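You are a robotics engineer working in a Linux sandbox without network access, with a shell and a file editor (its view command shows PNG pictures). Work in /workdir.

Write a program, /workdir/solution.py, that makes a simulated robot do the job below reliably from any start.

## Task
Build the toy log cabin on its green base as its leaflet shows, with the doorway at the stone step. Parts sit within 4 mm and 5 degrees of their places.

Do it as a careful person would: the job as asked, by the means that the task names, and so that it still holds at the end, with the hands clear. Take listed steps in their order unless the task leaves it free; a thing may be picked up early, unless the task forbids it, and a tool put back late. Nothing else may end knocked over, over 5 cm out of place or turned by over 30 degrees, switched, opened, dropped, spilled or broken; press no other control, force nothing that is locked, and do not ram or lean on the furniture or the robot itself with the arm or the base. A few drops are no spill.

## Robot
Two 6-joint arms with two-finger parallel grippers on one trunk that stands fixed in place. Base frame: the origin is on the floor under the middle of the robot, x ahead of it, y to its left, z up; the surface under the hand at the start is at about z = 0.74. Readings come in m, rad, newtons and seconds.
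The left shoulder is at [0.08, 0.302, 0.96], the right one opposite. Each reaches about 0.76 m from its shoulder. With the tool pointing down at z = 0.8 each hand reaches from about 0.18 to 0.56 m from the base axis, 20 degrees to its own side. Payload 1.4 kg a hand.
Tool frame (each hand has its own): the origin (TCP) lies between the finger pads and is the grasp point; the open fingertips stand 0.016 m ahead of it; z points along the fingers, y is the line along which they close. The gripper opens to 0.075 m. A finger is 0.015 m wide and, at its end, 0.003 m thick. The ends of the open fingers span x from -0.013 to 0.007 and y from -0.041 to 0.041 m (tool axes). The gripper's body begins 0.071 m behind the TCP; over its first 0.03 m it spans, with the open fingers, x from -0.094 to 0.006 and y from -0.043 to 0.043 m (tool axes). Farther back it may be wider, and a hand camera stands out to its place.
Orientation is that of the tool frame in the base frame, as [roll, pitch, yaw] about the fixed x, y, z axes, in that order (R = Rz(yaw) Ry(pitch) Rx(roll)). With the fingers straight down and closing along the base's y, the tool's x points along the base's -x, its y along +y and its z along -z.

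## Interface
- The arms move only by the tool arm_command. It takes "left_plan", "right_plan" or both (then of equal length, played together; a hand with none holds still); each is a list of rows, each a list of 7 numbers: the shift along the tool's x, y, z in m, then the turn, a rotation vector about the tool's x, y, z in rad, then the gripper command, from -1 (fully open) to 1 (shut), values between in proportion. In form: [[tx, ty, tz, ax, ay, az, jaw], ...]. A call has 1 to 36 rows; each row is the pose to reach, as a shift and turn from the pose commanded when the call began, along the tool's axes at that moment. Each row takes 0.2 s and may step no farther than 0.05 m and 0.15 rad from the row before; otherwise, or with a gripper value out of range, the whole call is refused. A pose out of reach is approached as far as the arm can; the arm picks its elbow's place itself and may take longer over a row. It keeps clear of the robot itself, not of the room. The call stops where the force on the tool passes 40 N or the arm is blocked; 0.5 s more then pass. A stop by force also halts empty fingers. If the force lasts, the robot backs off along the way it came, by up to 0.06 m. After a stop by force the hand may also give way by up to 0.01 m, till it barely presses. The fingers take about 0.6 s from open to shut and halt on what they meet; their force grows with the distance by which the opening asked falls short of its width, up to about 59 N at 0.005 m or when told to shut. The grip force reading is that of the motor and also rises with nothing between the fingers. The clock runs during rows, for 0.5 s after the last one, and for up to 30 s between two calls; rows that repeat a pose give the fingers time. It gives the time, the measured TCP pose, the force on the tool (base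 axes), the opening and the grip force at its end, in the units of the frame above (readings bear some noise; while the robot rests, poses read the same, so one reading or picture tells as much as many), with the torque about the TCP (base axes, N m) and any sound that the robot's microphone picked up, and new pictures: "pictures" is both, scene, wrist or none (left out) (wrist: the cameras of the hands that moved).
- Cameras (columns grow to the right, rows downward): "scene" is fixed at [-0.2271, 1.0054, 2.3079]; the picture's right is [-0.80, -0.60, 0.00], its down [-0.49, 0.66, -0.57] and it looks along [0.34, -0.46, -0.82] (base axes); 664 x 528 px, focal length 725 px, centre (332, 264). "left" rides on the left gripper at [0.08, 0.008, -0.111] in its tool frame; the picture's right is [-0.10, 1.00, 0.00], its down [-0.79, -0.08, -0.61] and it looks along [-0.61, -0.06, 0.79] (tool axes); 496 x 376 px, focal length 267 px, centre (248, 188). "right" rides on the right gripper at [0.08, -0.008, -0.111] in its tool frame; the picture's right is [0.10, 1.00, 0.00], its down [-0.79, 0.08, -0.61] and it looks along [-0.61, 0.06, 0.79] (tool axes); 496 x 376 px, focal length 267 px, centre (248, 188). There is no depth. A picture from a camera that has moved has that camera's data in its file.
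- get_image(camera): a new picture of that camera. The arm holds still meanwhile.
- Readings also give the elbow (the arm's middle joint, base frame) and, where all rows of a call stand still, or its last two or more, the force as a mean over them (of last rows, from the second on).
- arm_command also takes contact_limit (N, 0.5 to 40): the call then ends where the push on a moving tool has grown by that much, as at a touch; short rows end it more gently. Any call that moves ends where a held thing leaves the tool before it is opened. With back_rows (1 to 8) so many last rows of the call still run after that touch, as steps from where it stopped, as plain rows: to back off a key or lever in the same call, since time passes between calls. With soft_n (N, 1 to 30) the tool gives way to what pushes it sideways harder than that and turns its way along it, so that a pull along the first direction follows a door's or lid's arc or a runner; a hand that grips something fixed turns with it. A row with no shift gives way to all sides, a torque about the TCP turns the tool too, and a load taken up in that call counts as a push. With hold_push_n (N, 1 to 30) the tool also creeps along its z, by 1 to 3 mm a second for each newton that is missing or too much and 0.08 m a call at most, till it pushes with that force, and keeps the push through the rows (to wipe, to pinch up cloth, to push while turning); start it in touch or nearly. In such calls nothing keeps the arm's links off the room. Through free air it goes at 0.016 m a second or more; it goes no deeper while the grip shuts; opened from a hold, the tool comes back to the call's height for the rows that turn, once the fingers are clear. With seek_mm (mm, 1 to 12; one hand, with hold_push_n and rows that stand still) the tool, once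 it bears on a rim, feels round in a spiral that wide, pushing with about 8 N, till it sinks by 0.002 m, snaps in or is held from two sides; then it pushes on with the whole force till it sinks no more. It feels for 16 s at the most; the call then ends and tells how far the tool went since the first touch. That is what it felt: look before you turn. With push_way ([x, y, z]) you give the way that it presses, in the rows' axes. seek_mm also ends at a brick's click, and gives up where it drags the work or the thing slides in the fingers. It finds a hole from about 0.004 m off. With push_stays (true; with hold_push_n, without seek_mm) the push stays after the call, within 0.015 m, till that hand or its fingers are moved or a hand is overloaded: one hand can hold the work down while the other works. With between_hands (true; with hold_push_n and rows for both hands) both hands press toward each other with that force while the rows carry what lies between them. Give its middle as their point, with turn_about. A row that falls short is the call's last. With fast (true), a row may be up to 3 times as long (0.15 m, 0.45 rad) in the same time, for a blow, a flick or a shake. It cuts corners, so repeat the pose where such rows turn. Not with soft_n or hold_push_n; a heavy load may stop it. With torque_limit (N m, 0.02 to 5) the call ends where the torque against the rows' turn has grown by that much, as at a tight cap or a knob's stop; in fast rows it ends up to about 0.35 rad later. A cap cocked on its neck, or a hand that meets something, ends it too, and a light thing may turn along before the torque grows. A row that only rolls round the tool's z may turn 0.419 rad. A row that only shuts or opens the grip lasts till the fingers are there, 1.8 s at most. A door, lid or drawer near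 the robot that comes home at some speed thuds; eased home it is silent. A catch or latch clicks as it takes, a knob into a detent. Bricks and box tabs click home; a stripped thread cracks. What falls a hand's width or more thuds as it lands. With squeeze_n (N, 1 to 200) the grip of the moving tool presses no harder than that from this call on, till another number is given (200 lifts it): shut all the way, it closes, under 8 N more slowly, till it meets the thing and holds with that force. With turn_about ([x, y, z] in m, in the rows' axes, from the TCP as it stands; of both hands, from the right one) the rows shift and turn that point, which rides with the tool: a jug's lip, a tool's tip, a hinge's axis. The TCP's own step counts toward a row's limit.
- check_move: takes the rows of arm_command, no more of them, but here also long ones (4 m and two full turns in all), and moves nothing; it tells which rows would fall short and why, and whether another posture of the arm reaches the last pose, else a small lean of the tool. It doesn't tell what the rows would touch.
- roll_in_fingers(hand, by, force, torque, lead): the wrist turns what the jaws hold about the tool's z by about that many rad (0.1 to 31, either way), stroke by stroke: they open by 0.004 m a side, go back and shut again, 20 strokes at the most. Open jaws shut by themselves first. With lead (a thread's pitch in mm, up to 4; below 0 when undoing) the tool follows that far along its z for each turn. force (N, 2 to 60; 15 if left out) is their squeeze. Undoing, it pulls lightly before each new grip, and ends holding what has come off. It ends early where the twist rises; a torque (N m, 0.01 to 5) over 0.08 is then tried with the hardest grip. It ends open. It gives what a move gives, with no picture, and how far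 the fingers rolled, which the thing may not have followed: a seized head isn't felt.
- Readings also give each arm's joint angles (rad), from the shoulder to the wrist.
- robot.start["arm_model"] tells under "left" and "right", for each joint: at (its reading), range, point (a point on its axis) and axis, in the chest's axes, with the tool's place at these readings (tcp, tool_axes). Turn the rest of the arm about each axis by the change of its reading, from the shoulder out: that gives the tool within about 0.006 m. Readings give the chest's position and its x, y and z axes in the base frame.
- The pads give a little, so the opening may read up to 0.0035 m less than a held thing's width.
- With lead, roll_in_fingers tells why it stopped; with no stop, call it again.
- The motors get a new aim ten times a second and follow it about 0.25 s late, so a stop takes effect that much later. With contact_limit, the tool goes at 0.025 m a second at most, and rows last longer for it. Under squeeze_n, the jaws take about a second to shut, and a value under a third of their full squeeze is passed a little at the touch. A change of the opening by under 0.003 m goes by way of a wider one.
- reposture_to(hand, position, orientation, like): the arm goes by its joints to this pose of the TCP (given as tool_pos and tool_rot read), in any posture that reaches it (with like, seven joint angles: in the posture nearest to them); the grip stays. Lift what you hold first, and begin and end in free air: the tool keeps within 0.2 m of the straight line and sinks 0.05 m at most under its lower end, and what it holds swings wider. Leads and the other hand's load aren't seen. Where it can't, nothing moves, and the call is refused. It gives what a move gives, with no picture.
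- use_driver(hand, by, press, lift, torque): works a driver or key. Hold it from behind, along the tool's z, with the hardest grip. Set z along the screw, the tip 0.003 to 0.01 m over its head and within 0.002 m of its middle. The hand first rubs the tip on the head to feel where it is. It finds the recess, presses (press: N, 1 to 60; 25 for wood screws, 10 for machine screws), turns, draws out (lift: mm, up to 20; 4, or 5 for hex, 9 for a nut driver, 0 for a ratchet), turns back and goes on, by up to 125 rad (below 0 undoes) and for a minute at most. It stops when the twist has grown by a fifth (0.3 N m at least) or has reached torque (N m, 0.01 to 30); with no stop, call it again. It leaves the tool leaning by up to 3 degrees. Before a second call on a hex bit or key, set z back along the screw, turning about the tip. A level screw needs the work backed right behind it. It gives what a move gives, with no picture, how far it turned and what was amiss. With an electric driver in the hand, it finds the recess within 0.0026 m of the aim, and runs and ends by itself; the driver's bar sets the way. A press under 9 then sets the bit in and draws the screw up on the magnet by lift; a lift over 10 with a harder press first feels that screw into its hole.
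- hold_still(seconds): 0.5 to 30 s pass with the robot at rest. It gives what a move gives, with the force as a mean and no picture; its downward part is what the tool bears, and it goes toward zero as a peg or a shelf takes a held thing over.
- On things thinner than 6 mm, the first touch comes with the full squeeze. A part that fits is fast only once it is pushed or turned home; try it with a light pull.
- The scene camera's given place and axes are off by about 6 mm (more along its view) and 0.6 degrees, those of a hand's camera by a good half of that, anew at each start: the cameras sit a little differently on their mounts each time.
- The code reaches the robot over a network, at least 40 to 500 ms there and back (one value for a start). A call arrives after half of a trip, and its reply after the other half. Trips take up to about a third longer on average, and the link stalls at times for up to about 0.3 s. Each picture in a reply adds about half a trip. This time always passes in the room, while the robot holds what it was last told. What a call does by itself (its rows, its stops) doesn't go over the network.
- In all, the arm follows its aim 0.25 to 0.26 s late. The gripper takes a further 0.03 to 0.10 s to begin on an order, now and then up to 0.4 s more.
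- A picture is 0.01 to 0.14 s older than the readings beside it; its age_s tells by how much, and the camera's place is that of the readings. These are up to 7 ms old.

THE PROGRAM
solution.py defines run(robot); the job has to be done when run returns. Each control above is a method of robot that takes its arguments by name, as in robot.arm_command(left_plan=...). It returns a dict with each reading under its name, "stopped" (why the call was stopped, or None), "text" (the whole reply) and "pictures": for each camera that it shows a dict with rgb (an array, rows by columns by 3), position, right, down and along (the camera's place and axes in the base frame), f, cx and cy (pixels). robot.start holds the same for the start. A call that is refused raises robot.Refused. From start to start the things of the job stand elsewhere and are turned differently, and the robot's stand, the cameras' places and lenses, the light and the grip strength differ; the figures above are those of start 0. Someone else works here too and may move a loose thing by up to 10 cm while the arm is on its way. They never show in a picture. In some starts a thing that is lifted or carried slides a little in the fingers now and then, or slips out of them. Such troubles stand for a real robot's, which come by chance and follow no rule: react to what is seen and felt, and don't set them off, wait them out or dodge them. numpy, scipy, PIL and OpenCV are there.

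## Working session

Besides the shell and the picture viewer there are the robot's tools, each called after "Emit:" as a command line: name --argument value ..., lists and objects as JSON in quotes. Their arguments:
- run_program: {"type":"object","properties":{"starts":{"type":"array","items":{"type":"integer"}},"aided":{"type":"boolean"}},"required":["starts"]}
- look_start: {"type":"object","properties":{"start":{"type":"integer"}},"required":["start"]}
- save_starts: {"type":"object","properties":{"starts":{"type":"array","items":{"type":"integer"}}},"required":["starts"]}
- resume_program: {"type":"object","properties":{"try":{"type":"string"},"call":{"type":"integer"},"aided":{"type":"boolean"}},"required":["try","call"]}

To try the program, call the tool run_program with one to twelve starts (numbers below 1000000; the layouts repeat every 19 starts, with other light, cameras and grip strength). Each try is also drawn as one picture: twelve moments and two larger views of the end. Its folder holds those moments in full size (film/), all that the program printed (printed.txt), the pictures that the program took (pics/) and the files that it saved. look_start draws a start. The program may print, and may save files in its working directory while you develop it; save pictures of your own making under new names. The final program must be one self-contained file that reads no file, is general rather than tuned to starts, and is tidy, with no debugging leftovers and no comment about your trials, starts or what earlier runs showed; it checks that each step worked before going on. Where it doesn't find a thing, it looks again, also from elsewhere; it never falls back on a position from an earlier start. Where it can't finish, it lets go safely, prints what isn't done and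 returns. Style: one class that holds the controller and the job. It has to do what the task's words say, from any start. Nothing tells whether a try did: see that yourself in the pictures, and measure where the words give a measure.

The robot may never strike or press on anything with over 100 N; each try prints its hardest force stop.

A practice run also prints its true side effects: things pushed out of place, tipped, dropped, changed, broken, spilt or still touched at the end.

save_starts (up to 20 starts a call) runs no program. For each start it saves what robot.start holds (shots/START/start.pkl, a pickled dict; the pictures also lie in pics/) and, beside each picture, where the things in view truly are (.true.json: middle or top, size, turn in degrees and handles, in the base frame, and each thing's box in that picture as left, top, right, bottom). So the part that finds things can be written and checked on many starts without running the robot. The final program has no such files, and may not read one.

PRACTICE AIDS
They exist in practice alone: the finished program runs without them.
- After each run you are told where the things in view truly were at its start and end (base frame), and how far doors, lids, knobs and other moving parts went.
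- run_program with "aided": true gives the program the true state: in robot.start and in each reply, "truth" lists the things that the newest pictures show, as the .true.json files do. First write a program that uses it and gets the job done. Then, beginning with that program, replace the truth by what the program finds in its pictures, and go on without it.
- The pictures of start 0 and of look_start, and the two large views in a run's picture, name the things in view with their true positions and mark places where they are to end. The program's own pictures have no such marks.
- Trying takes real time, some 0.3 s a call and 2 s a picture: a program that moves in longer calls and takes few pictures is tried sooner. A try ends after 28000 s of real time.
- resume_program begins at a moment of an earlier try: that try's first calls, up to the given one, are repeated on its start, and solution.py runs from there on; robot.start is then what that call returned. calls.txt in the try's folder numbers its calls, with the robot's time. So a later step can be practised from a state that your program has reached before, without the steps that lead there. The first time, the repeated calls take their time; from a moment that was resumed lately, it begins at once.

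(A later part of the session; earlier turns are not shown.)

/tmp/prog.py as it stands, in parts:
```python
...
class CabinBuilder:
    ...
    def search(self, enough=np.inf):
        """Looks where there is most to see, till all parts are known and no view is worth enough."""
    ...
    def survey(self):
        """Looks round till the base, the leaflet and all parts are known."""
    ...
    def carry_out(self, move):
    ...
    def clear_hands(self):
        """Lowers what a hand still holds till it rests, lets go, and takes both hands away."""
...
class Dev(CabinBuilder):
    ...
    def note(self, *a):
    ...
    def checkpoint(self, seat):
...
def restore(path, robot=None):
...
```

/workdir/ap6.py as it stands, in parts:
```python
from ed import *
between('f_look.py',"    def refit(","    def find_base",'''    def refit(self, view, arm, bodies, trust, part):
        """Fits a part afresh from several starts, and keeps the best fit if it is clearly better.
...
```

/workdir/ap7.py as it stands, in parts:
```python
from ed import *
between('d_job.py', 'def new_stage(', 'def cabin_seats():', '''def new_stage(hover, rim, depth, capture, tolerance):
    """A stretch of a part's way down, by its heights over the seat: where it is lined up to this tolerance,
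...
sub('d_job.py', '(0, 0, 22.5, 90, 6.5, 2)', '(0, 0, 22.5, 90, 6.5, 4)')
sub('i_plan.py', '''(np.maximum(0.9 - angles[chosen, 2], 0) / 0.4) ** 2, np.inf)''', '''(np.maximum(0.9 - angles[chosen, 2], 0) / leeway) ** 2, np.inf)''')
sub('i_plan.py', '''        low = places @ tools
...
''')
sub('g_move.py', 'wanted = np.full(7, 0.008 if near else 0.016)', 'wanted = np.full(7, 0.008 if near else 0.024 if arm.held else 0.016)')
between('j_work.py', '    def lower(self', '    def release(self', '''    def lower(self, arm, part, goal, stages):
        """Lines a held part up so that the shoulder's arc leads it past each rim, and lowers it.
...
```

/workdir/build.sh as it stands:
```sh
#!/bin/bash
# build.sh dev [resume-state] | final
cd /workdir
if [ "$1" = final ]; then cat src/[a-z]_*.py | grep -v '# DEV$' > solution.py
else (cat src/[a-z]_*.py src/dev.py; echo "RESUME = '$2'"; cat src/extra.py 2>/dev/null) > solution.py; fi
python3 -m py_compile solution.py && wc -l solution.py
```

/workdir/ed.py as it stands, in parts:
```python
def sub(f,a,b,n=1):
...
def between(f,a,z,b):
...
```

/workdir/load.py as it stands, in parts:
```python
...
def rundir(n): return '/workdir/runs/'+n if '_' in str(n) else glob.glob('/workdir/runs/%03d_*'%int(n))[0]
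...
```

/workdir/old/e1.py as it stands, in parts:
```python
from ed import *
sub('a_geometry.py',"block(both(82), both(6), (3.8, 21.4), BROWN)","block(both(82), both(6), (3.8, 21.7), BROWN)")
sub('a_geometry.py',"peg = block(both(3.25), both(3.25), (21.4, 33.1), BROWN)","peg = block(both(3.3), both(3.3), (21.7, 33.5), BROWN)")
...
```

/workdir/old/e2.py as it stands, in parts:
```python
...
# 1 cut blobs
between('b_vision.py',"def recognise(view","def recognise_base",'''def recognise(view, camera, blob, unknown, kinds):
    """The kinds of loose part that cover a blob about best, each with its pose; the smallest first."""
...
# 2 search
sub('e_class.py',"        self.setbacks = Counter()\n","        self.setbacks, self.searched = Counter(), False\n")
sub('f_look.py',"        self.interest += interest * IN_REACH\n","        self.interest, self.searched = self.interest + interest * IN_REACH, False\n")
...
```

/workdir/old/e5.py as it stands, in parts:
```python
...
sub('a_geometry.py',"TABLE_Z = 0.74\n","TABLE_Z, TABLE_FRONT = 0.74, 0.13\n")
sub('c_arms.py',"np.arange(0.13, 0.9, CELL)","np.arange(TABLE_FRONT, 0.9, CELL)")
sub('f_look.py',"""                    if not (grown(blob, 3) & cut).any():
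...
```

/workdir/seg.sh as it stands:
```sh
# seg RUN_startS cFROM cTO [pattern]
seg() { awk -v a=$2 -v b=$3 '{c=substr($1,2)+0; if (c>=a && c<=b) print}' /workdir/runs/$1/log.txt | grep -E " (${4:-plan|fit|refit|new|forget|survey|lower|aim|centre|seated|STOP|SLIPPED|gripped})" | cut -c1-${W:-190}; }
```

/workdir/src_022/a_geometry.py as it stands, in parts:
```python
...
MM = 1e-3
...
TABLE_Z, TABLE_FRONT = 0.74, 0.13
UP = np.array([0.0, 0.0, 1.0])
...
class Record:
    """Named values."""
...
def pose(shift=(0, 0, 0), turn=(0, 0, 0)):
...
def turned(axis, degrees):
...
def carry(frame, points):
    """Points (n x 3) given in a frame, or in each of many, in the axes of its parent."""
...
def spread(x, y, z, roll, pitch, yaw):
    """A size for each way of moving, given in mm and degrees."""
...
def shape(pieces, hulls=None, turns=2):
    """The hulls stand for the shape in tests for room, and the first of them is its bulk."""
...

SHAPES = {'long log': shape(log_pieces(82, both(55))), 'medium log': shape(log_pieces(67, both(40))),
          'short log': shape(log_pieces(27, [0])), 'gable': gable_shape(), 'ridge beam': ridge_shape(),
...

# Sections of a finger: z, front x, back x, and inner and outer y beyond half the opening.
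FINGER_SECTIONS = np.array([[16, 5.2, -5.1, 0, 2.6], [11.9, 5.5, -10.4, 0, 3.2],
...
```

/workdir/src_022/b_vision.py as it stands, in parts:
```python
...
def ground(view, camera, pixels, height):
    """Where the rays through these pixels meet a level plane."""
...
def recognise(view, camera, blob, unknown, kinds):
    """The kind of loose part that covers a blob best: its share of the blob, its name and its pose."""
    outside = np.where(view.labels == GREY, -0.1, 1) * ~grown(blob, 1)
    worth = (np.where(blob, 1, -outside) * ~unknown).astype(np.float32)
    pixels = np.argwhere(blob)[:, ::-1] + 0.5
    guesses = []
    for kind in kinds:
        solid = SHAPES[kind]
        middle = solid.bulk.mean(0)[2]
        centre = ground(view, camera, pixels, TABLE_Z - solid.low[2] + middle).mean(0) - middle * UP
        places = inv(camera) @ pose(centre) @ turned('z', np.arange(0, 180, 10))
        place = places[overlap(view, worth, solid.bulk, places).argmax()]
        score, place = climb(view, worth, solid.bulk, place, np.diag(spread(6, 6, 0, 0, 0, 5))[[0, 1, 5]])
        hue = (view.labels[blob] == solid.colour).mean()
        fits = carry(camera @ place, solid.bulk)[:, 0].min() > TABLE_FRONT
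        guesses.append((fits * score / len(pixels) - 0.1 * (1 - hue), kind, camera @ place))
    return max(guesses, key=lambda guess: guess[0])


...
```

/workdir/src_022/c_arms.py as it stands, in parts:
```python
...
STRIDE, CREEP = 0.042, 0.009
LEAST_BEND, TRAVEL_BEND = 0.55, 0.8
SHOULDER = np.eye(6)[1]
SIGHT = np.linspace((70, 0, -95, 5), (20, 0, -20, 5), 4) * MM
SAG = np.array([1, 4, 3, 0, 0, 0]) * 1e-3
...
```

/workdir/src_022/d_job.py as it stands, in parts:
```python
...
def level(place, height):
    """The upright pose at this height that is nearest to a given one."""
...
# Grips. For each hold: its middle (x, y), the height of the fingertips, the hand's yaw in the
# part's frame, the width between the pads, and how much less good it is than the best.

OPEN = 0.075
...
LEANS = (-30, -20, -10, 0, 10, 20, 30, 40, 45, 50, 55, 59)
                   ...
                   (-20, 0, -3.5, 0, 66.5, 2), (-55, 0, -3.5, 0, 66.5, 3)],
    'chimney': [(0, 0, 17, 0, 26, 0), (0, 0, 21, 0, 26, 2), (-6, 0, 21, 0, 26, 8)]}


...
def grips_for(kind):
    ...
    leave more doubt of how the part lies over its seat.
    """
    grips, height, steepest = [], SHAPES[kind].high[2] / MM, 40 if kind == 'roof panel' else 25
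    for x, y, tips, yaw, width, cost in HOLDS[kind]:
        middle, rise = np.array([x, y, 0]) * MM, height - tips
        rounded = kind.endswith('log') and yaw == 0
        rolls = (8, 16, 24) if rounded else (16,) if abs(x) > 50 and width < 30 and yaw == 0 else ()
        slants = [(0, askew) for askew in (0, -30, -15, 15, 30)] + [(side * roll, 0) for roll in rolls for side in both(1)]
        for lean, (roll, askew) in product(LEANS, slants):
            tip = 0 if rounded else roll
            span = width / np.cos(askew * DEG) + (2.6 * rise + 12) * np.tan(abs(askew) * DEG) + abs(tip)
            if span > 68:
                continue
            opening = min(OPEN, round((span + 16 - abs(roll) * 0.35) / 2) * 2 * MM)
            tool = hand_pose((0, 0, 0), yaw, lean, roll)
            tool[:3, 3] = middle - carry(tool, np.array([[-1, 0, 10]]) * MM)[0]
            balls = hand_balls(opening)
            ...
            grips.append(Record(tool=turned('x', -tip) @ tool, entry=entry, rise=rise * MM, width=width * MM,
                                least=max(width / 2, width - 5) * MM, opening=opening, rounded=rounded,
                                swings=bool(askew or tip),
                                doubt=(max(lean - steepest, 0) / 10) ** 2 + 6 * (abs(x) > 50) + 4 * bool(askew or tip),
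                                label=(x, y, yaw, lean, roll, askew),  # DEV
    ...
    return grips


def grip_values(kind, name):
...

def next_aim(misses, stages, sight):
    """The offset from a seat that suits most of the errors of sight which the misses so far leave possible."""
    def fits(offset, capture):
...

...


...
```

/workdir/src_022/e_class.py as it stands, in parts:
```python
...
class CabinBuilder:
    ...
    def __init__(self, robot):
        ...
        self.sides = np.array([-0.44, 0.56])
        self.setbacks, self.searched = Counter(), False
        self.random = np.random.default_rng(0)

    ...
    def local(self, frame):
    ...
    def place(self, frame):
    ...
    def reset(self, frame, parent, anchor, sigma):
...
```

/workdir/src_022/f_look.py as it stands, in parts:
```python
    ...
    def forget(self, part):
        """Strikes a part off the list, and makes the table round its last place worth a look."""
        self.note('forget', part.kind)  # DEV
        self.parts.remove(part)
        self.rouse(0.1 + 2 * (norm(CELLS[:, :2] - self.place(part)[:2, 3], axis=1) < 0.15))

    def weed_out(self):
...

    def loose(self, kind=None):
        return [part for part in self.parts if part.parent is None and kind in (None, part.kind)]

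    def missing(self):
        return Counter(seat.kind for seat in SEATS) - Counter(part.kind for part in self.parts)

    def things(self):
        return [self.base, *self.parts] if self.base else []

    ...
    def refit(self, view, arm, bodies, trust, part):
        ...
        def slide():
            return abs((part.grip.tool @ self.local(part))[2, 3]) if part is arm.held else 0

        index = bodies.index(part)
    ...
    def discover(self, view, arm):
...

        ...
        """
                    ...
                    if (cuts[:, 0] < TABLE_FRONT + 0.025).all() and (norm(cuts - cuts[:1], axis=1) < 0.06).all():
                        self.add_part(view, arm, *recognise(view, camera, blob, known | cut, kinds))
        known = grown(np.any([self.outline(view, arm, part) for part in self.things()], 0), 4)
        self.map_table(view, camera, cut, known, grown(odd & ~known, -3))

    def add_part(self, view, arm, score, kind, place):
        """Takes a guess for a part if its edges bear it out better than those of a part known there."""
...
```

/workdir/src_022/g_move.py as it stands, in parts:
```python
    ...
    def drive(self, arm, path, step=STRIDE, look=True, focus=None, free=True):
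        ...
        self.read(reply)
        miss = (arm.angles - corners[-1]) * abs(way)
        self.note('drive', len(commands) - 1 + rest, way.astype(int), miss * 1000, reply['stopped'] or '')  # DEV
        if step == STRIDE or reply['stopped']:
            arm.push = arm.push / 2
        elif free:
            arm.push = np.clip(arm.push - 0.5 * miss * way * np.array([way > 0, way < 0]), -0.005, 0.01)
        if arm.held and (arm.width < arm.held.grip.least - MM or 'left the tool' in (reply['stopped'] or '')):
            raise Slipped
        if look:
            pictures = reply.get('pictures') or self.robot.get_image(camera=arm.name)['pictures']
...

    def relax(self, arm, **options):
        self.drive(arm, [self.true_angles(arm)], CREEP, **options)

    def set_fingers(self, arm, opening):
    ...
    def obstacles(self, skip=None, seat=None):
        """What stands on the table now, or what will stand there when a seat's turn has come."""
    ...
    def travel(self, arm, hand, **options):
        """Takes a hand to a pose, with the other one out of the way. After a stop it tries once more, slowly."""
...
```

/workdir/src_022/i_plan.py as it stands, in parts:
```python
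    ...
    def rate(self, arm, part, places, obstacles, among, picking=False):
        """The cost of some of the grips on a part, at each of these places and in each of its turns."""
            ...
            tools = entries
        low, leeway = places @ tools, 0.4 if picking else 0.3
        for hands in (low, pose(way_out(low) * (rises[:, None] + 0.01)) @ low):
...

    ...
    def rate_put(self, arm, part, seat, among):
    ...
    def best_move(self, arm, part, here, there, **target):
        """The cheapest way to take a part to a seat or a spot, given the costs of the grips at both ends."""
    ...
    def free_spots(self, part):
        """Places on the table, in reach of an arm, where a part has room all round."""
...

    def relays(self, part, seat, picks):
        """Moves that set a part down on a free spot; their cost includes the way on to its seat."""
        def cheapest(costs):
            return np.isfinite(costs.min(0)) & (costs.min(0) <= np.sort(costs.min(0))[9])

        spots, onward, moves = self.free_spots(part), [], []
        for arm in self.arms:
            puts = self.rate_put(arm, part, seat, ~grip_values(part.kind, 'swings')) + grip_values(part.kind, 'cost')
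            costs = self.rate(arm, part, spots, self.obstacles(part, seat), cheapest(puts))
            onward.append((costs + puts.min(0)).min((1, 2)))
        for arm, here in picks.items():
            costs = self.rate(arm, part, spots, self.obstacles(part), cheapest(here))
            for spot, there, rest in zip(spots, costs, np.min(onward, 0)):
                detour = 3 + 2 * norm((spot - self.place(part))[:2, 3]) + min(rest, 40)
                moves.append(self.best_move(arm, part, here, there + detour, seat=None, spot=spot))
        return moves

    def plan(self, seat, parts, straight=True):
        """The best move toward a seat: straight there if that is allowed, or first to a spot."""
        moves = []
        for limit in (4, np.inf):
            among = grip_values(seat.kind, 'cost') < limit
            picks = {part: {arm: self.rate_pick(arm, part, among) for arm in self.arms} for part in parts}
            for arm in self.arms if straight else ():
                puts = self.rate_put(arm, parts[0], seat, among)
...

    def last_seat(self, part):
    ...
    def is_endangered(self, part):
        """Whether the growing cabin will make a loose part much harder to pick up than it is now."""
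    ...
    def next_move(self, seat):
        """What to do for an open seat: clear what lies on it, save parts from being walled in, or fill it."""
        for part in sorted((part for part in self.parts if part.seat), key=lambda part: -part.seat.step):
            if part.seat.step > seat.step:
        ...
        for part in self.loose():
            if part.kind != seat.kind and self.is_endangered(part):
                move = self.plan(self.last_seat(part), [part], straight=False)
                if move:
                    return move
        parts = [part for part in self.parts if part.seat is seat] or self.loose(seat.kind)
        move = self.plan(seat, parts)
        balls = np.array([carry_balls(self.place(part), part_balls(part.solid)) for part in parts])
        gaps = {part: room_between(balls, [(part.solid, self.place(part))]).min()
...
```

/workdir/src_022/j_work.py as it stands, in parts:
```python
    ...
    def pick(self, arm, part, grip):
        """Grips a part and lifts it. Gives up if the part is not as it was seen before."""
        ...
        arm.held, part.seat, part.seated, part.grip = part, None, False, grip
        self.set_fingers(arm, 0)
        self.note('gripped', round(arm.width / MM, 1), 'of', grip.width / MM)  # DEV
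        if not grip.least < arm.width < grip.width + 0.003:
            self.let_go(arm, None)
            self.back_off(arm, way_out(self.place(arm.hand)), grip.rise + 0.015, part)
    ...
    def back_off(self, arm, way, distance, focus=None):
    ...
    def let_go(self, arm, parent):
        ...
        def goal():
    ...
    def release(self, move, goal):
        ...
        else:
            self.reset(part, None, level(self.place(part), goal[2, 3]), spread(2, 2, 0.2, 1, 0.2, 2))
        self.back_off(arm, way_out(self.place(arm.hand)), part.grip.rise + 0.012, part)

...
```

```bash
cd /workdir && cat > t.py <<'E'
from ed import *
# held refit: any slide needs more edges, upward ones most
sub('f_look.py',"""            return abs((part.grip.tool @ self.local(part))[2, 3]) if part is arm.held else 0
""","""            shift = (part.grip.tool @ self.local(part))[:3, 3] if part is arm.held else np.zeros(3)
            return norm(shift) + max(shift[2], 0)
""")
sub('i_plan.py',"0.4 if picking else 0.3","0.4 if picking else 0.22")
sub('c_arms.py',"SHOULDER = np.eye(6)[1]\n","SHOULDER, FOLD = np.eye(6)[1], np.array([0, -0.5, 1, -0.5, 0, 0])\n")
sub('g_move.py',"""        if step == STRIDE or reply['stopped']:
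            arm.push = arm.push / 2
        elif free:
            arm.push = np.clip(arm.push - 0.5 * miss * way * np.array([way > 0, way < 0]), -0.005, 0.01)
        if arm.held and (arm.width < arm.held.grip.least - MM or 'left the tool' in (reply['stopped'] or '')):
            raise Slipped
""","""        if step == STRIDE or reply['stopped']:
            arm.push = arm.push / 2
        elif free:
            self.learn(arm, way, arm.angles - corners[-1])
        if arm.held and (not holds(arm.held.grip, arm.width, MM) or 'left the tool' in (reply['stopped'] or '')):
            raise Slipped
""")
sub('g_move.py',"""        miss = (arm.angles - corners[-1]) * abs(way)
        self.note('drive', len(commands) - 1 + rest, way.astype(int), miss * 1000,""","""        self.note('drive', len(commands) - 1 + rest, way.astype(int), (arm.angles - corners[-1]) * abs(way) * 1000,""")
sub('g_move.py',"""    def relax(self""","""    def learn(self, arm, way, miss):
        \"\"\"Adapts to the joints' friction. A stretched elbow also shows how far out the command really lies.\"\"\"
        arm.push = np.clip(arm.push - 0.5 * miss * way * np.array([way > 0, way < 0]), -0.005, 0.01)
        if arm.angles[2] < TRAVEL_BEND:
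            arm.command = arm.command + FOLD * 0.4 * (np.clip(miss[2], -0.03, 0.03) - np.clip(miss[2], -0.004, 0.004))

    def relax(self""")
# fallen parts
sub('a_geometry.py',"""SHAPES = {'long log'""","""def shape_at(frame, solid):
    def piece_at(part):
        corners, normals = carry(frame, part.corners), part.normals @ frame[:3, :3].T
        edges = np.hstack([carry(frame, part.edges[:, :2]), part.edges[:, 2:] @ frame[:3, :3].T])
        return Record(corners=corners, normals=normals, edges=edges, colour=part.colour,
                      offsets=(normals @ corners.T).max(1))

    return shape([*map(piece_at, solid.pieces)], [*map(piece_at, solid.hulls)], turns=1)


SHAPES = {'long log'""")
sub('a_geometry.py',"""# Sections of a finger""","""# A part that has fallen on its side is a shape of its own, with its top toward +y.
FALLS = {'fallen ' + kind: pose((0, -middle * MM, 0)) @ turned('x', -roll)
         for kind, middle, roll in (('gable', 25, 90), ('ridge beam', 11, 90), ('chimney', 15, 85.4))}
SHAPES.update({kind: shape_at(frame, SHAPES[kind.removeprefix('fallen ')]) for kind, frame in FALLS.items()})

# Sections of a finger""")
sub('b_vision.py',"""        middle = solid.bulk.mean(0)[2]
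        centre = ground(view, camera, pixels, TABLE_Z - solid.low[2] + middle).mean(0) - middle * UP
        places = inv(camera) @ pose(centre) @ turned('z', np.arange(0, 180, 10))
""","""        middle = solid.bulk.mean(0)
        centre = ground(view, camera, pixels, TABLE_Z - solid.low[2] + middle[2]).mean(0)
        places = inv(camera) @ pose(centre) @ turned('z', np.arange(0, 360 / len(solid.symmetries), 10)) @ pose(-middle)
""")
sub('d_job.py',"""    'chimney': [(0, 0, 17, 0, 26, 0), (0, 0, 21, 0, 26, 2), (-6, 0, 21, 0, 26, 8)]}
""","""    'chimney': [(0, 0, 17, 0, 26, 0), (0, 0, 21, 0, 26, 2), (-6, 0, 21, 0, 26, 8)],
    'fallen gable': [(0, 25.3, -7, 90, 6, 0), (-2, 0, -6, 0, 49.4, 0), (2, 0, -6, 180, 49.4, 0)],
    'fallen ridge beam': [(0, 22.2, -4.5, 90, 6.5, 0), (20, 0, -4, 0, 21.7, 0), (-20, 0, -4, 180, 21.7, 0)],
    'fallen chimney': [(0, 11, -7, 90, 26, 0), (0, 0, -5, 0, 30.5, 0), (0, 0, -5, 180, 30.5, 0)]}
""")
sub('d_job.py',"""# part's frame, the width between the pads, and how much less good it is than the best.
""","""# part's frame, the width between the pads, and how much less good it is than the best. A fallen
# part is stood up by its first hold, as the hand leans over; a gable by fingers spread in its slot.
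""")
sub('d_job.py',"""        for lean, (roll, askew) in product(LEANS, slants):
""","""        rights = kind in FALLS and yaw == 90
        inside = rights and kind.endswith('gable')
        for lean, (roll, askew) in product(LEANS[:2], slants[:1]) if rights else product(LEANS, slants):
""")
sub('d_job.py',"""            opening = min(OPEN, round((span + 16 - abs(roll) * 0.35) / 2) * 2 * MM)
""","""            opening = 0 if inside else min(OPEN, round((span + 16 - abs(roll) * 0.35) / 2) * 2 * MM)
""")
sub('d_job.py',"""                                least=max(width / 2, width - 5) * MM, opening=opening, rounded=rounded,
                                swings=bool(askew or tip),
""","""                                opening=opening, shut=0.012 * inside, rounded=rounded, rights=rights,
                                swings=bool(askew or tip),
""")
sub('d_job.py',"""def next_aim(""","""def holds(grip, width, leeway=0):
    \"\"\"Whether the fingers stand as far apart as they should in a grip.\"\"\"
    return max(grip.width / 2, grip.width - 0.005) - leeway < width < grip.width + 0.003 + leeway


def stood_up(kind, spots):
    \"\"\"The poses from which a fallen part, when let go on these spots, tips upright.\"\"\"
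    solid, tipped = SHAPES[kind], turned('x', -12) @ inv(FALLS[kind])
    return spots @ pose((solid.low[2] - carry(tipped, solid.corners)[:, 2].min()) * UP) @ tipped


def next_aim(""")
sub('f_look.py',"""    def loose(self, kind=None):
        return [part for part in self.parts if part.parent is None and kind in (None, part.kind)]
""","""    def loose(self, kind=''):
        return [part for part in self.parts if part.parent is None and part.kind.endswith(kind)]
""")
sub('f_look.py',"Counter(part.kind for part in self.parts)","Counter(part.kind.removeprefix('fallen ') for part in self.parts)")
sub('f_look.py',"""                        self.add_part(view, arm, *recognise(view, camera, blob, known | cut, kinds))
""","""                        for group in filter(None, (kinds, self.maybe_fallen(kinds))):
                            self.add_part(view, arm, *recognise(view, camera, blob, known | cut, group))
""")
sub('f_look.py',"""    def things(self):""","""    def maybe_fallen(self, kinds):
        \"\"\"The fallen shapes worth looking for: those of parts that were once seen and are missing now.\"\"\"
        return ['fallen ' + kind for kind in kinds if kind in self.lost & set(self.missing()) and 'fallen ' + kind in FALLS]

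    def things(self):""")
sub('f_look.py',"""        self.parts.remove(part)
""","""        self.parts.remove(part)
        self.lost.add(part.kind)
""")
sub('e_class.py',"self.setbacks, self.searched = Counter(), False","self.setbacks, self.lost, self.searched = Counter(), set(), False")
between('i_plan.py',"    def relays(","    def plan(","""    def relays(self, part, seat, picks):
        \"\"\"Moves that set a part down on a free spot; their cost includes the way on to its seat.

        A fallen part is stood up there, or else laid so that it can be.
        \"\"\"
        def cheapest(costs):
            return np.isfinite(costs.min(0)) & (costs.min(0) <= np.sort(costs.min(0))[9])

        spots, rights, onward, moves = self.free_spots(part), grip_values(part.kind, 'rights'), [], []
        for arm in self.arms:
            puts = grip_values(part.kind, 'cost') + (np.where([rights], 8, np.inf) if rights.any() else
                                                     self.rate_put(arm, part, seat, ~grip_values(part.kind, 'swings')))
            costs = self.rate(arm, part, spots, self.obstacles(part, seat), cheapest(puts))
            onward.append((costs + puts.min(0)).min((1, 2)))
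        ends = [(spots, ~rights, np.min(onward, 0))]
        ends += [(stood_up(part.kind, spots), rights, np.zeros(len(spots)))] if rights.any() else []
        for (arm, here), (places, among, rests) in product(picks.items(), ends):
            costs = self.rate(arm, part, places, self.obstacles(part), cheapest(np.where(among, here, np.inf)))
            for spot, there, rest in zip(places, costs, rests):
                detour = 3 + 2 * norm((spot - self.place(part))[:2, 3]) + min(rest, 40)
                moves.append(self.best_move(arm, part, here, there + detour, seat=None, spot=spot))
        return moves

""")
sub('i_plan.py',"            among = grip_values(seat.kind, 'cost') < limit\n","            among = grip_values(parts[0].kind, 'cost') < limit\n")
sub('i_plan.py',"""        \"\"\"What to do for an open seat: clear what lies on it, save parts from being walled in, or fill it.\"\"\"
""","""        \"\"\"What to do for an open seat: clear it, see to parts that are fallen or will be walled in, or fill it.\"\"\"
""")
sub('i_plan.py',"""            if part.kind != seat.kind and self.is_endangered(part):
                move = self.plan(self.last_seat(part), [part], straight=False)
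                if move:
                    return move
        parts = [part for part in self.parts if part.seat is seat] or self.loose(seat.kind)
        move = self.plan(seat, parts)
""","""            if part.kind in FALLS or (part.kind != seat.kind and self.is_endangered(part)):
                move = self.plan(self.last_seat(part), [part], straight=False)
                if move:
                    return move
        parts = [part for part in self.parts if part.seat is seat] or self.loose(seat.kind)
        upright = [part for part in parts if part.kind not in FALLS]
        move = self.plan(seat, upright) if upright else None
""")
sub('j_work.py',"        self.set_fingers(arm, 0)\n","        self.set_fingers(arm, grip.shut)\n")
sub('j_work.py',"        if not grip.least < arm.width < grip.width + 0.003:\n","        if not holds(grip, arm.width):\n")
sub('j_work.py',"""        else:
            self.reset(part, None, level(self.place(part), goal[2, 3])""","""        elif part.grip.rights:
            self.forget(part)
        else:
            self.reset(part, None, level(self.place(part), goal[2, 3])""")
E
python3 t.py; grep -n "\.least" src/*.py; cat > src/extra.py <<'E'
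def drop_test(self):
    self.survey()
    for kind in ('gable', 'ridge beam', 'chimney', 'gable'):
        seat = [s for s in self.seats if s.kind == kind][-1]
        for _ in range(3):
            self.search()
            parts = [p for p in self.loose() if p.kind == kind and not p.moves]
            if not parts: break
            move = self.plan(seat, parts[:1], straight=False)
            self.note('DROP', kind, move.grip.label)
            if not self.pick(move.arm, move.part, move.grip): continue
            arm, part = move.arm, move.part
            self.travel(arm, pose(0.07 * UP) @ move.spot @ move.turn @ turned('x', 40 * self.random.choice([-1, 1])) @ inv(self.local(part)), look=False)
            self.let_go(arm, None); self.set_fingers(arm, OPEN); self.forget(part); self.back_off(arm, UP, 0.04)
            break
        for _ in range(6):
            self.search()
            fallen = [p for p in self.loose() if p.kind in FALLS]
            self.note('STATE', dict(self.missing()), [p.kind for p in fallen])
            if not fallen: break
            self.checkpoint(seat)
            move = self.plan(self.last_seat(fallen[-1]), fallen[-1:], straight=False)
            if not move: break
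            self.carry_out(move)
    self.clear_hands()
Dev.run = drop_test
E
./build.sh dev; cat > t.py <<'E'
from mock import *
d=rundir('022_start57'); f=sorted(glob.glob(d+'/st/seat12_*'))[0]
for kind in ('gable','ridge beam','chimney'):
  for yaw in (0,90,180,270):
    b=restore(f,Record(calls=0,Refused=KeyError))[0]; b.__class__=Mock; b.saving=False; b.quiet=True; b.lines=[]; b.lost=set()
    p=b.loose(kind)[0]; p.kind='fallen '+kind; p.solid=SHAPES[p.kind]; b.reset(p,None,pose((*b.place(p)[:2,3],TABLE_Z-p.solid.low[2]))@turned('z',yaw),spread(1,1,1,1,1,1))
    t=time.time()
    for _ in range(3):
        if p not in b.parts: break
        m=b.plan(b.last_seat(p),[p],False)
        if not m: b.lines.append('c p plan none'); break
        b.carry_out(m)
    print(kind,yaw,[l.split(' ',3)[3] for l in b.lines if l.split()[2]=='plan'],round(time.time()-t,1))
E
python3 t.py
```

```text
2118 solution.pyTraceback (most recent call last):
  File "/workdir/t.py", line 10, in <module>
    m=b.plan(b.last_seat(p),[p],False)
             ~~~~~~~~~~~^^^
  File "/tmp/prog.py", line 1673, in last_seat
    return [seat for seat in self.seats if seat.kind == part.kind][-1]
           ~~~~~~~~~~~~~~~~~~~~~~~~~~~~~~~~~~~~~~~~~~~~~~~~~~~~~~~^^^^
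IndexError: list index out of range
```

```bash
cd /workdir && python3 -c "
from ed import *
sub('i_plan.py','if seat.kind == part.kind][-1]','if part.kind.endswith(seat.kind)][-1]')" && ./build.sh dev && python3 t.py
```

```text
2118 solution.py
gable 0 ['fallen gable right 4.1 [0.346, -0.297] (0, 25.3, 90, -20, 0, 0) [0.35, -0.155]'] 0.6
gable 90 ['fallen gable right 12.1 [0.346, -0.297] (-2, 0, 0, 0, 0, 0) [0.35, -0.16]', 'fallen gable right 3.9 [0.349, -0.16] (0, 25.3, 90, -20, 0, 0) [0.31, -0.155]'] 1.3
gable 180 ['fallen gable right 16.7 [0.346, -0.297] (2, 0, 180, 10, 0, 0) [0.51, -0.04]', 'fallen gable left 5.2 [0.51, -0.04] (0, 25.3, 90, -20, 0, 0) [0.387, -0.085]'] 1.2
gable 270 ['fallen gable right 4.1 [0.346, -0.297] (0, 25.3, 90, -20, 0, 0) [0.35, -0.155]'] 0.6
ridge beam 0 ['fallen ridge beam left 13.6 [0.652, 0.393] (20, 0, 0, 40, 0, 0) [0.55, 0.36]', 'fallen ridge beam left 3.9 [0.55, 0.36] (0, 22.2, 90, -20, 0, 0) [0.51, 0.402]'] 1.2
ridge beam 90 ['fallen ridge beam left 20.2 [0.652, 0.393] (20, 0, 0, 45, 0, -30) [0.55, 0.36]', 'fallen ridge beam left 3.9 [0.55, 0.36] (0, 22.2, 90, -20, 0, 0) [0.51, 0.402]'] 1.0
ridge beam 180 ['fallen ridge beam left 13.7 [0.652, 0.393] (-20, 0, 180, 40, 0, 0) [0.51, 0.32]', 'fallen ridge beam left 4.0 [0.51, 0.32] (0, 22.2, 90, -20, 0, 0) [0.51, 0.402]'] 1.2
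ridge beam 270 ['fallen ridge beam left 20.3 [0.652, 0.393] (-20, 0, 180, 45, 0, -30) [0.51, 0.32]', 'fallen ridge beam left 4.0 [0.51, 0.32] (0, 22.2, 90, -20, 0, 0) [0.51, 0.402]'] 1.0
chimney 0 ['fallen chimney left 14.5 [0.596, 0.578] (0, 0, 0, 40, 0, 0) [0.47, 0.44]', 'fallen chimney left 3.9 [0.47, 0.44] (0, 11, 90, -20, 0, 0) [0.47, 0.404]'] 1.7
chimney 90 ['fallen chimney left 17.3 [0.596, 0.578] (0, 0, 0, 45, 0, -15) [0.47, 0.44]', 'fallen chimney left 3.9 [0.47, 0.44] (0, 11, 90, -20, 0, 0) [0.47, 0.404]'] 1.2
chimney 180 ['fallen chimney left 14.7 [0.596, 0.578] (0, 0, 180, 40, 0, 0) [0.55, 0.28]', 'fallen chimney left 4.7 [0.55, 0.28] (0, 11, 90, -20, 0, 0) [0.47, 0.404]'] 1.7
chimney 270 ['fallen chimney left 17.5 [0.596, 0.578] (0, 0, 180, 45, 0, -15) [0.55, 0.28]', 'fallen chimney left 4.8 [0.55, 0.28] (0, 11, 90, -20, 0, 0) [0.47, 0.404]'] 1.2
```

Emit:
run_program --starts '[57,61,64]' --aided true

```text
start 57: the program ran to its end; ended at 1048 s after 457 calls; force stops 0; side effects: none; picture: runs/024_start57/film.png
truly, at the start (base frame, m): cabin base middle [0.345, 0.111, 0.756], turned 86.0 degrees; short log middle [0.348, 0.514, 0.75], turned -112.0 degrees; short log middle [0.283, 0.512, 0.75], turned -173.0 degrees; long log middle [0.301, 0.356, 0.75], turned -87.0 degrees; medium log middle [0.315, -0.046, 0.75], turned -6.0 degrees; medium log middle [0.338, -0.116, 0.75], turned 2.0 degrees; short log middle [0.406, 0.543, 0.75], turned -103.0 degrees; short log middle [0.488, 0.508, 0.75], turned -114.0 degrees; long log middle [0.351, 0.351, 0.75], turned -91.0 degrees; medium log middle [0.358, -0.158, 0.75], turned -1.0 degrees; medium log middle [0.301, -0.239, 0.75], turned 9.0 degrees; long log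 middle [0.403, 0.346, 0.75], turned -95.0 degrees; long log middle [0.501, 0.353, 0.75], turned -102.0 degrees; gable middle [0.349, -0.294, 0.765], turned -98.0 degrees; roof panel middle [0.57, -0.181, 0.749], turned -129.0 degrees; gable middle [0.333, -0.392, 0.765], turned 68.0 degrees
truly, at the end (base frame, m): cabin base middle [0.345, 0.111, 0.756], turned 86.0 degrees; short log middle [0.348, 0.514, 0.75], turned -112.0 degrees; short log middle [0.283, 0.512, 0.75], turned -173.0 degrees; long log middle [0.301, 0.356, 0.75], turned -87.0 degrees; medium log middle [0.315, -0.046, 0.75], turned -6.0 degrees; medium log middle [0.338, -0.116, 0.75], turned 2.0 degrees; short log middle [0.406, 0.543, 0.75], turned -103.0 degrees; short log middle [0.488, 0.508, 0.75], turned -114.0 degrees; long log middle [0.351, 0.351, 0.75], turned -91.0 degrees; medium log middle [0.358, -0.158, 0.75], turned -1.0 degrees; medium log middle [0.3, -0.239, 0.75], turned 9.0 degrees; long log middle [0.403, 0.346, 0.75], turned -95.0 degrees; long log middle [0.502, 0.353, 0.75], turned -101.0 degrees; gable middle [0.433, -0.319, 0.749], turned 90.0 degrees; roof panel middle [0.57, -0.181, 0.749], turned -129.0 degrees; gable middle [0.345, -0.257, 0.763], turned 121.0 degrees
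pictures 228 calls 457 clock 1047.6 real 1098 parts 18

start 61: the program ran to its end; ended at 337 s after 92 calls; force stops 0; side effects: none; picture: runs/024_start61/film.png
truly, at the start (base frame, m): cabin base middle [0.473, -0.102, 0.756], turned -83.0 degrees; short log middle [0.408, 0.301, 0.75], turned -138.0 degrees; short log middle [0.416, 0.414, 0.75], turned 112.0 degrees; long log middle [0.327, 0.195, 0.75], turned -92.0 degrees; medium log middle [0.39, -0.251, 0.75], turned 3.0 degrees; medium log middle [0.402, -0.315, 0.75], turned -2.0 degrees; short log middle [0.48, 0.271, 0.75], turned 116.0 degrees; short log middle [0.642, 0.341, 0.75], turned 100.0 degrees; long log middle [0.4, 0.129, 0.75], turned -80.0 degrees; medium log middle [0.396, -0.364, 0.75], turned -4.0 degrees; medium log middle [0.388, -0.41, 0.75], turned -3.0 degrees; long log middle [0.469, 0.121, 0.75], turned -96.0 degrees; long log middle [0.558, 0.167, 0.75], turned 89.0 degrees; gable middle [0.376, -0.47, 0.765], turned 83.0 degrees; roof panel middle [0.535, -0.325, 0.749], turned -87.0 degrees; gable middle [0.447, -0.575, 0.765], turned -109.0 degrees
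truly, at the end (base frame, m): cabin base middle [0.473, -0.102, 0.756], turned -83.0 degrees; short log middle [0.408, 0.301, 0.75], turned -138.0 degrees; short log middle [0.416, 0.414, 0.75], turned 112.0 degrees; long log middle [0.327, 0.195, 0.75], turned -92.0 degrees; medium log middle [0.39, -0.251, 0.75], turned 3.0 degrees; medium log middle [0.402, -0.315, 0.75], turned -2.0 degrees; short log middle [0.48, 0.271, 0.75], turned 116.0 degrees; short log middle [0.642, 0.341, 0.75], turned 100.0 degrees; long log middle [0.4, 0.129, 0.75], turned -80.0 degrees; medium log middle [0.396, -0.364, 0.75], turned -4.0 degrees; medium log middle [0.388, -0.41, 0.75], turned -3.0 degrees; long log middle [0.476, 0.12, 0.75], turned -95.0 degrees; long log middle [0.558, 0.167, 0.75], turned 89.0 degrees; gable middle [0.337, -0.129, 0.765], turned -176.0 degrees; roof panel middle [0.535, -0.325, 0.749], turned -87.0 degrees; gable middle [0.447, -0.575, 0.765], turned -109.0 degrees
Traceback (most recent call last):
  File "solution.py", line 2087, in run
    try: b.run()
         ~~~~~^^
  File "solution.py", line 2102, in drop_test
    self.note('DROP', kind, move.grip.label)
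                            ^^^^^^^^^
AttributeError: 'NoneType' object has no attribute 'grip'

pictures 60 calls 92 clock 337.3 real 292 parts 17

start 64: the program ran to its end; ended at 169 s after 56 calls; force stops 0; side effects: none; picture: runs/024_start64/film.png
truly, at the start (base frame, m): cabin base middle [0.413, 0.0, 0.756], turned 90.0 degrees; short log middle [0.353, 0.501, 0.75], turned 136.0 degrees; short log middle [0.393, 0.419, 0.75], turned -115.0 degrees; long log middle [0.345, 0.276, 0.75], turned 92.0 degrees; medium log middle [0.436, -0.165, 0.75], turned -1.0 degrees; medium log middle [0.382, -0.214, 0.75], turned 3.0 degrees; short log middle [0.564, 0.394, 0.75], turned 161.0 degrees; short log middle [0.578, 0.501, 0.75], turned -139.0 degrees; long log middle [0.403, 0.222, 0.75], turned -84.0 degrees; medium log middle [0.374, -0.26, 0.75], turned -177.0 degrees; medium log middle [0.413, -0.319, 0.75], turned 9.0 degrees; long log middle [0.557, 0.241, 0.75], turned -82.0 degrees; long log middle [0.452, 0.282, 0.75], turned -87.0 degrees; gable middle [0.621, -0.341, 0.765], turned -91.0 degrees; roof panel middle [0.57, -0.225, 0.749], turned 81.0 degrees; gable middle [0.453, -0.383, 0.765], turned 92.0 degrees
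truly, at the end (base frame, m): cabin base middle [0.413, 0.0, 0.756], turned 90.0 degrees; short log middle [0.353, 0.501, 0.75], turned 136.0 degrees; short log middle [0.393, 0.419, 0.75], turned -115.0 degrees; long log middle [0.345, 0.276, 0.75], turned 92.0 degrees; medium log middle [0.436, -0.165, 0.75], turned -1.0 degrees; medium log middle [0.382, -0.214, 0.75], turned 3.0 degrees; short log middle [0.564, 0.394, 0.75], turned 161.0 degrees; short log middle [0.578, 0.501, 0.75], turned -139.0 degrees; long log middle [0.403, 0.222, 0.75], turned -84.0 degrees; medium log middle [0.374, -0.26, 0.75], turned -177.0 degrees; medium log middle [0.413, -0.319, 0.75], turned 9.0 degrees; long log middle [0.559, 0.241, 0.75], turned -80.0 degrees; long log middle [0.452, 0.282, 0.75], turned -87.0 degrees; gable middle [0.546, -0.408, 0.765], turned -82.0 degrees; roof panel middle [0.57, -0.225, 0.749], turned 81.0 degrees; gable middle [0.31, -0.399, 0.765], turned -176.0 degrees
pictures 27 calls 56 clock 169.1 real 154 parts 18
```

```bash
cd /workdir && . ./seg.sh; for s in 57 61 64; do echo == $s; W=140 seg 024_start$s 10 999 "DROP|STATE|plan|new fallen|gripped|lower|BLOCKED|STOP|SLIPPED|forget" | head -70; done
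```

```text
== 57
c17 p12 DROP gable (-14, 0, 0, 0, 0, 0)
c21 p13 gripped 17.4 of 17.8
c23 p14 STOP stopped in row 16 (right hand): the arm was blocked; the commanded pose is now the measured one []
c25 p14 STOP stopped in row 13 (right hand): the arm was blocked; the commanded pose is now the measured one []
c28 p14 forget gable
c30 p16 new fallen gable 0.89 0.86 0
c30 p16 STATE {} ['fallen gable']
c30 p16 plan fallen gable right 11.9 [0.428, -0.344] (-2, 0, 0, 0, 0, 0) [0.43, -0.32]
c33 p17 gripped 48.5 of 49.4
c37 p20 forget gable
c41 p21 lower [-0.067, -0.785] [ 0.3 -0.8  1.2  0.5  0.  -0.4] 0.48
c45 p24 STATE {} ['fallen gable']
c45 p24 plan fallen gable right 11.8 [0.431, -0.321] (-2, 0, 0, 0, 0, 0) [0.43, -0.32]
c49 p25 gripped 49.1 of 49.4
c51 p27 forget gable
c55 p29 lower [0.227, -0.349] [ 0.4 -0.2 -0.  -0.4 -0.4  0.2] 0.44
c57 p30 new fallen gable 0.88 0.68 1
c59 p32 new fallen gable 0.71 0.57 0
c59 p32 STATE {} ['fallen gable']
c59 p32 plan fallen gable right 11.8 [0.43, -0.32] (-2, 0, 0, 0, 0, 0) [0.43, -0.32]
c62 p33 gripped 48.5 of 49.4
c70 p37 lower [1.675, -0.171] [ 1.8 -0.3  1.   0.  -0.3 -0.2] 0.62
c72 p38 STATE {} ['fallen gable']
c72 p38 plan fallen gable right 11.8 [0.432, -0.319] (-2, 0, 0, 0, 0, 0) [0.43, -0.32]
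c75 p39 gripped 48.9 of 49.4
c81 p43 lower [0.805, 0.335] [ 0.6  0.3  0.2 -0.1 -0.  -0.3] 0.76
c83 p44 STATE {} ['fallen gable']
c83 p44 plan fallen gable right 11.8 [0.431, -0.32] (-2, 0, 0, 0, 0, 0) [0.43, -0.32]
c87 p45 gripped 48.8 of 49.4
c93 p49 lower [1.484, 0.482] [ 1.1  0.5 -0.3 -0.1 -0.4 -0. ] 0.91
c95 p50 STATE {} ['fallen gable']
c95 p50 plan fallen gable right 11.8 [0.431, -0.32] (-2, 0, 0, 0, 0, 0) [0.43, -0.32]
c98 p51 gripped 48.6 of 49.4
c104 p55 lower [-0.929, 0.08] [-1.1  0.1  0.5  0.2  0.  -0.2] 0.6
c106 p56 DROP ridge beam (-14, 0, 0, 40, 0, -15)
c110 p57 gripped 11.4 of 12.0
c114 p58 forget ridge beam
c116 p60 new fallen ridge beam 0.93 0.97 1
c116 p60 STATE {} ['fallen gable', 'fallen ridge beam']
c116 p60 plan fallen ridge beam left 16.2 [0.567, 0.313] (-20, 0, 180, 30, 0, 0) [0.51, -0.04]
c120 p61 gripped 22.2 of 21.7
c128 p65 lower [0.321, -0.571] [-1.3 -1.1  3.9  0.6 -0.  -0.1] 0.72
c130 p66 STATE {} ['fallen gable', 'fallen ridge beam']
c130 p66 plan fallen ridge beam right 12.7 [0.512, -0.043] (20, 0, 0, 10, 0, 0) [0.51, -0.4]
c135 p67 gripped 21.9 of 21.7
c143 p71 lower [-1.233, 0.466] [1.  0.8 2.6 0.2 0.6 0. ] 0.6
c145 p72 STATE {} ['fallen gable', 'fallen ridge beam']
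c145 p72 plan fallen ridge beam right 11.8 [0.512, -0.399] (20, 0, 0, 10, 0, 0) [0.51, -0.4]
c149 p73 gripped 22.4 of 21.7
c157 p77 lower [-0.023, 0.082] [ 0.7  0.1  3.7 -0.2  1.   0.1] 0.67
c159 p78 STATE {} ['fallen gable', 'fallen ridge beam']
c159 p78 plan fallen ridge beam right 11.8 [0.513, -0.399] (20, 0, 0, 10, 0, 0) [0.51, -0.4]
c163 p79 gripped 22.1 of 21.7
c172 p83 lower [0.675, 0.106] [ 2.2  0.   2.3  0.   0.5 -0.3] 0.53
c174 p84 STATE {} ['fallen gable', 'fallen ridge beam']
c174 p84 plan fallen ridge beam right 11.8 [0.515, -0.4] (20, 0, 0, 10, 0, 0) [0.51, -0.4]
c178 p85 gripped 21.8 of 21.7
c187 p89 lower [-1.531, -0.011] [ 0.3 -0.6  4.4  0.2  0.7 -0.1] 0.8
c194 p92 lower [0.892, -0.467] [ 2.  -0.6  3.3 -0.   1.2 -0.1] 0.65
c196 p93 STATE {} ['fallen gable', 'fallen ridge beam']
c196 p93 plan fallen ridge beam right 11.8 [0.514, -0.4] (20, 0, 0, 10, 0, 0) [0.51, -0.4]
c199 p94 gripped 22.1 of 21.7
c207 p98 lower [-1.429, -0.491] [ 0.8 -0.5  3.2  0.   1.3  0.1] 0.69
c209 p99 DROP chimney (0, 0, 0, 40, 0, 0)
c216 p101 gripped 25.7 of 26.0
c220 p102 forget chimney
c223 p105 new fallen chimney 0.83 0.96 0
c223 p105 STATE {} ['fallen gable', 'fallen ridge beam', 'fallen chimney']
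c223 p105 plan fallen chimney left 12.0 [0.441, 0.344] (0, 0, 0, 10, 0, 0) [0.47, 0.44]
c226 p106 gripped 30.7 of 30.5
== 61
c27 p21 DROP gable (-14, 0, 0, 0, 0, 0)
c31 p22 gripped 17.4 of 17.8
c35 p23 forget gable
c37 p25 new fallen gable 0.9 0.76 0
c38 p26 forget fallen gable
c50 p34 STATE {'chimney': 1} []
c50 p34 DROP ridge beam (0, 0, 90, 30, 0, 0)
c54 p35 gripped 6.0 of 6.5
c58 p36 forget ridge beam
c60 p38 new fallen ridge beam 0.81 0.33 1
c61 p39 new fallen ridge beam 0.95 0.69 0
c62 p40 new fallen ridge beam 0.94 0.73 0
c67 p43 STATE {} ['fallen ridge beam']
c67 p43 DROP chimney (0, 0, 0, 0, 0, 0)
c72 p45 gripped 25.1 of 26.0
c76 p46 forget chimney
c92 p60 STATE {'chimney': 1} ['fallen ridge beam']
== 64
c15 p11 DROP gable (-14, 0, 0, 0, 0, 0)
c18 p12 gripped 17.6 of 17.8
c22 p13 forget gable
c24 p15 STATE {} []
c24 p15 DROP ridge beam (-30, 0, 0, 40, 0, -15)
c28 p16 gripped 11.6 of 12.0
c32 p17 forget ridge beam
c34 p19 new fallen ridge beam 0.94 0.78 0
c34 p19 STATE {} ['fallen ridge beam']
c34 p19 DROP chimney (0, 0, 0, 40, 0, 0)
c38 p20 gripped 25.4 of 26.0
c42 p21 forget chimney
c44 p23 new fallen chimney 0.75 0.71 0
c44 p23 STATE {} ['fallen ridge beam', 'fallen chimney']
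c44 p23 DROP gable (-14, 0, 0, 20, 0, 0)
c49 p24 gripped 17.7 of 17.8
c53 p25 forget gable
c55 p27 STATE {} ['fallen ridge beam', 'fallen chimney']
```

```bash
cd /workdir && . ./seg.sh; W=140 seg 024_start61 0 999 "DROP|new (fallen )?chim|survey|forget" | awk '{printf "%s | ", $0}'; echo; W=140 seg 024_start57 223 999 "DROP|plan|new fallen|gripped|BLOCKED|STOP|SLIPPED|forget" | head -24; python3 vw.py 024_start61 3 0.36 0,0,496,260 47r 48r 49r 50r 51r 52r
```

```text
c7 p5 survey 314 3 | c8 p6 survey 229 8 | c9 p7 survey 213 9 | c11 p8 survey 160 12 | c12 p9 survey 122 14 | c13 p10 survey 76 16 | c15 p11 new chimney 0.86 0.35 1 | c15 p11 survey 49 17 | c17 p12 survey 18 17 | c18 p13 survey 9 17 | c19 p14 survey 5 17 | c20 p15 survey 4 17 | c21 p16 survey 3 17 | c22 p17 survey 3 17 | c24 p18 survey 3 17 | c25 p19 survey 2 17 | c26 p20 survey 1 17 | c27 p21 survey 1 17 | c27 p21 survey 0 17 | c27 p21 DROP gable (-14, 0, 0, 0, 0, 0) | c35 p23 forget gable | c36 p24 survey 178 16 | c37 p25 survey 30 18 | c38 p26 forget fallen gable | c38 p26 survey 43 17 | c39 p27 survey 26 17 | c41 p28 survey 12 17 | c43 p29 survey 10 17 | c44 p30 survey 7 17 | c45 p31 survey 7 17 | c47 p32 survey 4 17 | c48 p33 survey 1 17 | c50 p34 survey 1 17 | c50 p34 survey 1 17 | c50 p34 DROP ridge beam (0, 0, 90, 30, 0, 0) | c58 p36 forget ridge beam | c59 p37 survey 215 16 | c60 p38 survey 170 16 | c61 p39 survey 137 16 | c62 p40 survey 15 17 | c63 p41 survey 12 17 | c65 p42 survey 10 17 | c67 p43 new chimney 0.91 0.88 0 | c67 p43 DROP chimney (0, 0, 0, 0, 0, 0) | c76 p46 forget chimney | c77 p47 survey 103 17 | c78 p48 survey 16 17 | c80 p49 survey 14 17 | c81 p50 survey 14 17 | c82 p51 survey 5 17 | c83 p52 survey 4 17 | c84 p53 survey 2 17 | c85 p54 survey 2 17 | c86 p55 survey 2 17 | c88 p56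 survey 83 17 | c89 p57 survey 27 17 | c90 p58 survey 7 17 | c91 p59 survey 2 17 | c92 p60 survey 1 17 | c92 p60 survey 1 17 | 
c223 p105 new fallen chimney 0.83 0.96 0
c223 p105 plan fallen chimney left 12.0 [0.441, 0.344] (0, 0, 0, 10, 0, 0) [0.47, 0.44]
c226 p106 gripped 30.7 of 30.5
c236 p111 plan fallen chimney left 11.8 [0.471, 0.441] (0, 0, 0, 10, 0, 0) [0.47, 0.44]
c239 p112 gripped 30.4 of 30.5
c247 p117 plan fallen chimney left 11.8 [0.471, 0.437] (0, 0, 0, 10, 0, 0) [0.47, 0.44]
c250 p118 gripped 30.9 of 30.5
c259 p123 plan fallen chimney left 7.8 [0.471, 0.44] (0, 11, 90, -30, 0, 0) [0.47, 0.444]
c263 p124 gripped 25.5 of 26.0
c271 p128 forget fallen chimney
c273 p130 new fallen chimney 0.84 0.62 1
c273 p130 plan fallen ridge beam right 11.8 [0.513, -0.4] (20, 0, 0, 10, 0, 0) [0.51, -0.4]
c278 p131 gripped 22.3 of 21.7
c295 p139 plan fallen ridge beam right 11.8 [0.515, -0.4] (20, 0, 0, 10, 0, 0) [0.51, -0.4]
c300 p140 gripped 22.4 of 21.7
c310 p145 DROP gable (-14, 0, 0, 0, 0, 0)
c314 p146 gripped 17.5 of 17.8
c318 p147 forget gable
c320 p149 new fallen gable 0.96 0.49 0
c321 p150 new fallen gable 0.85 0.56 0
c351 p178 plan fallen ridge beam right 11.8 [0.512, -0.399] (20, 0, 0, 10, 0, 0) [0.51, -0.4]
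c354 p179 gripped 22.2 of 21.7
c368 p187 new fallen gable 0.74 0.52 0
c378 p194 new fallen gable 0.82 0.54 0
```

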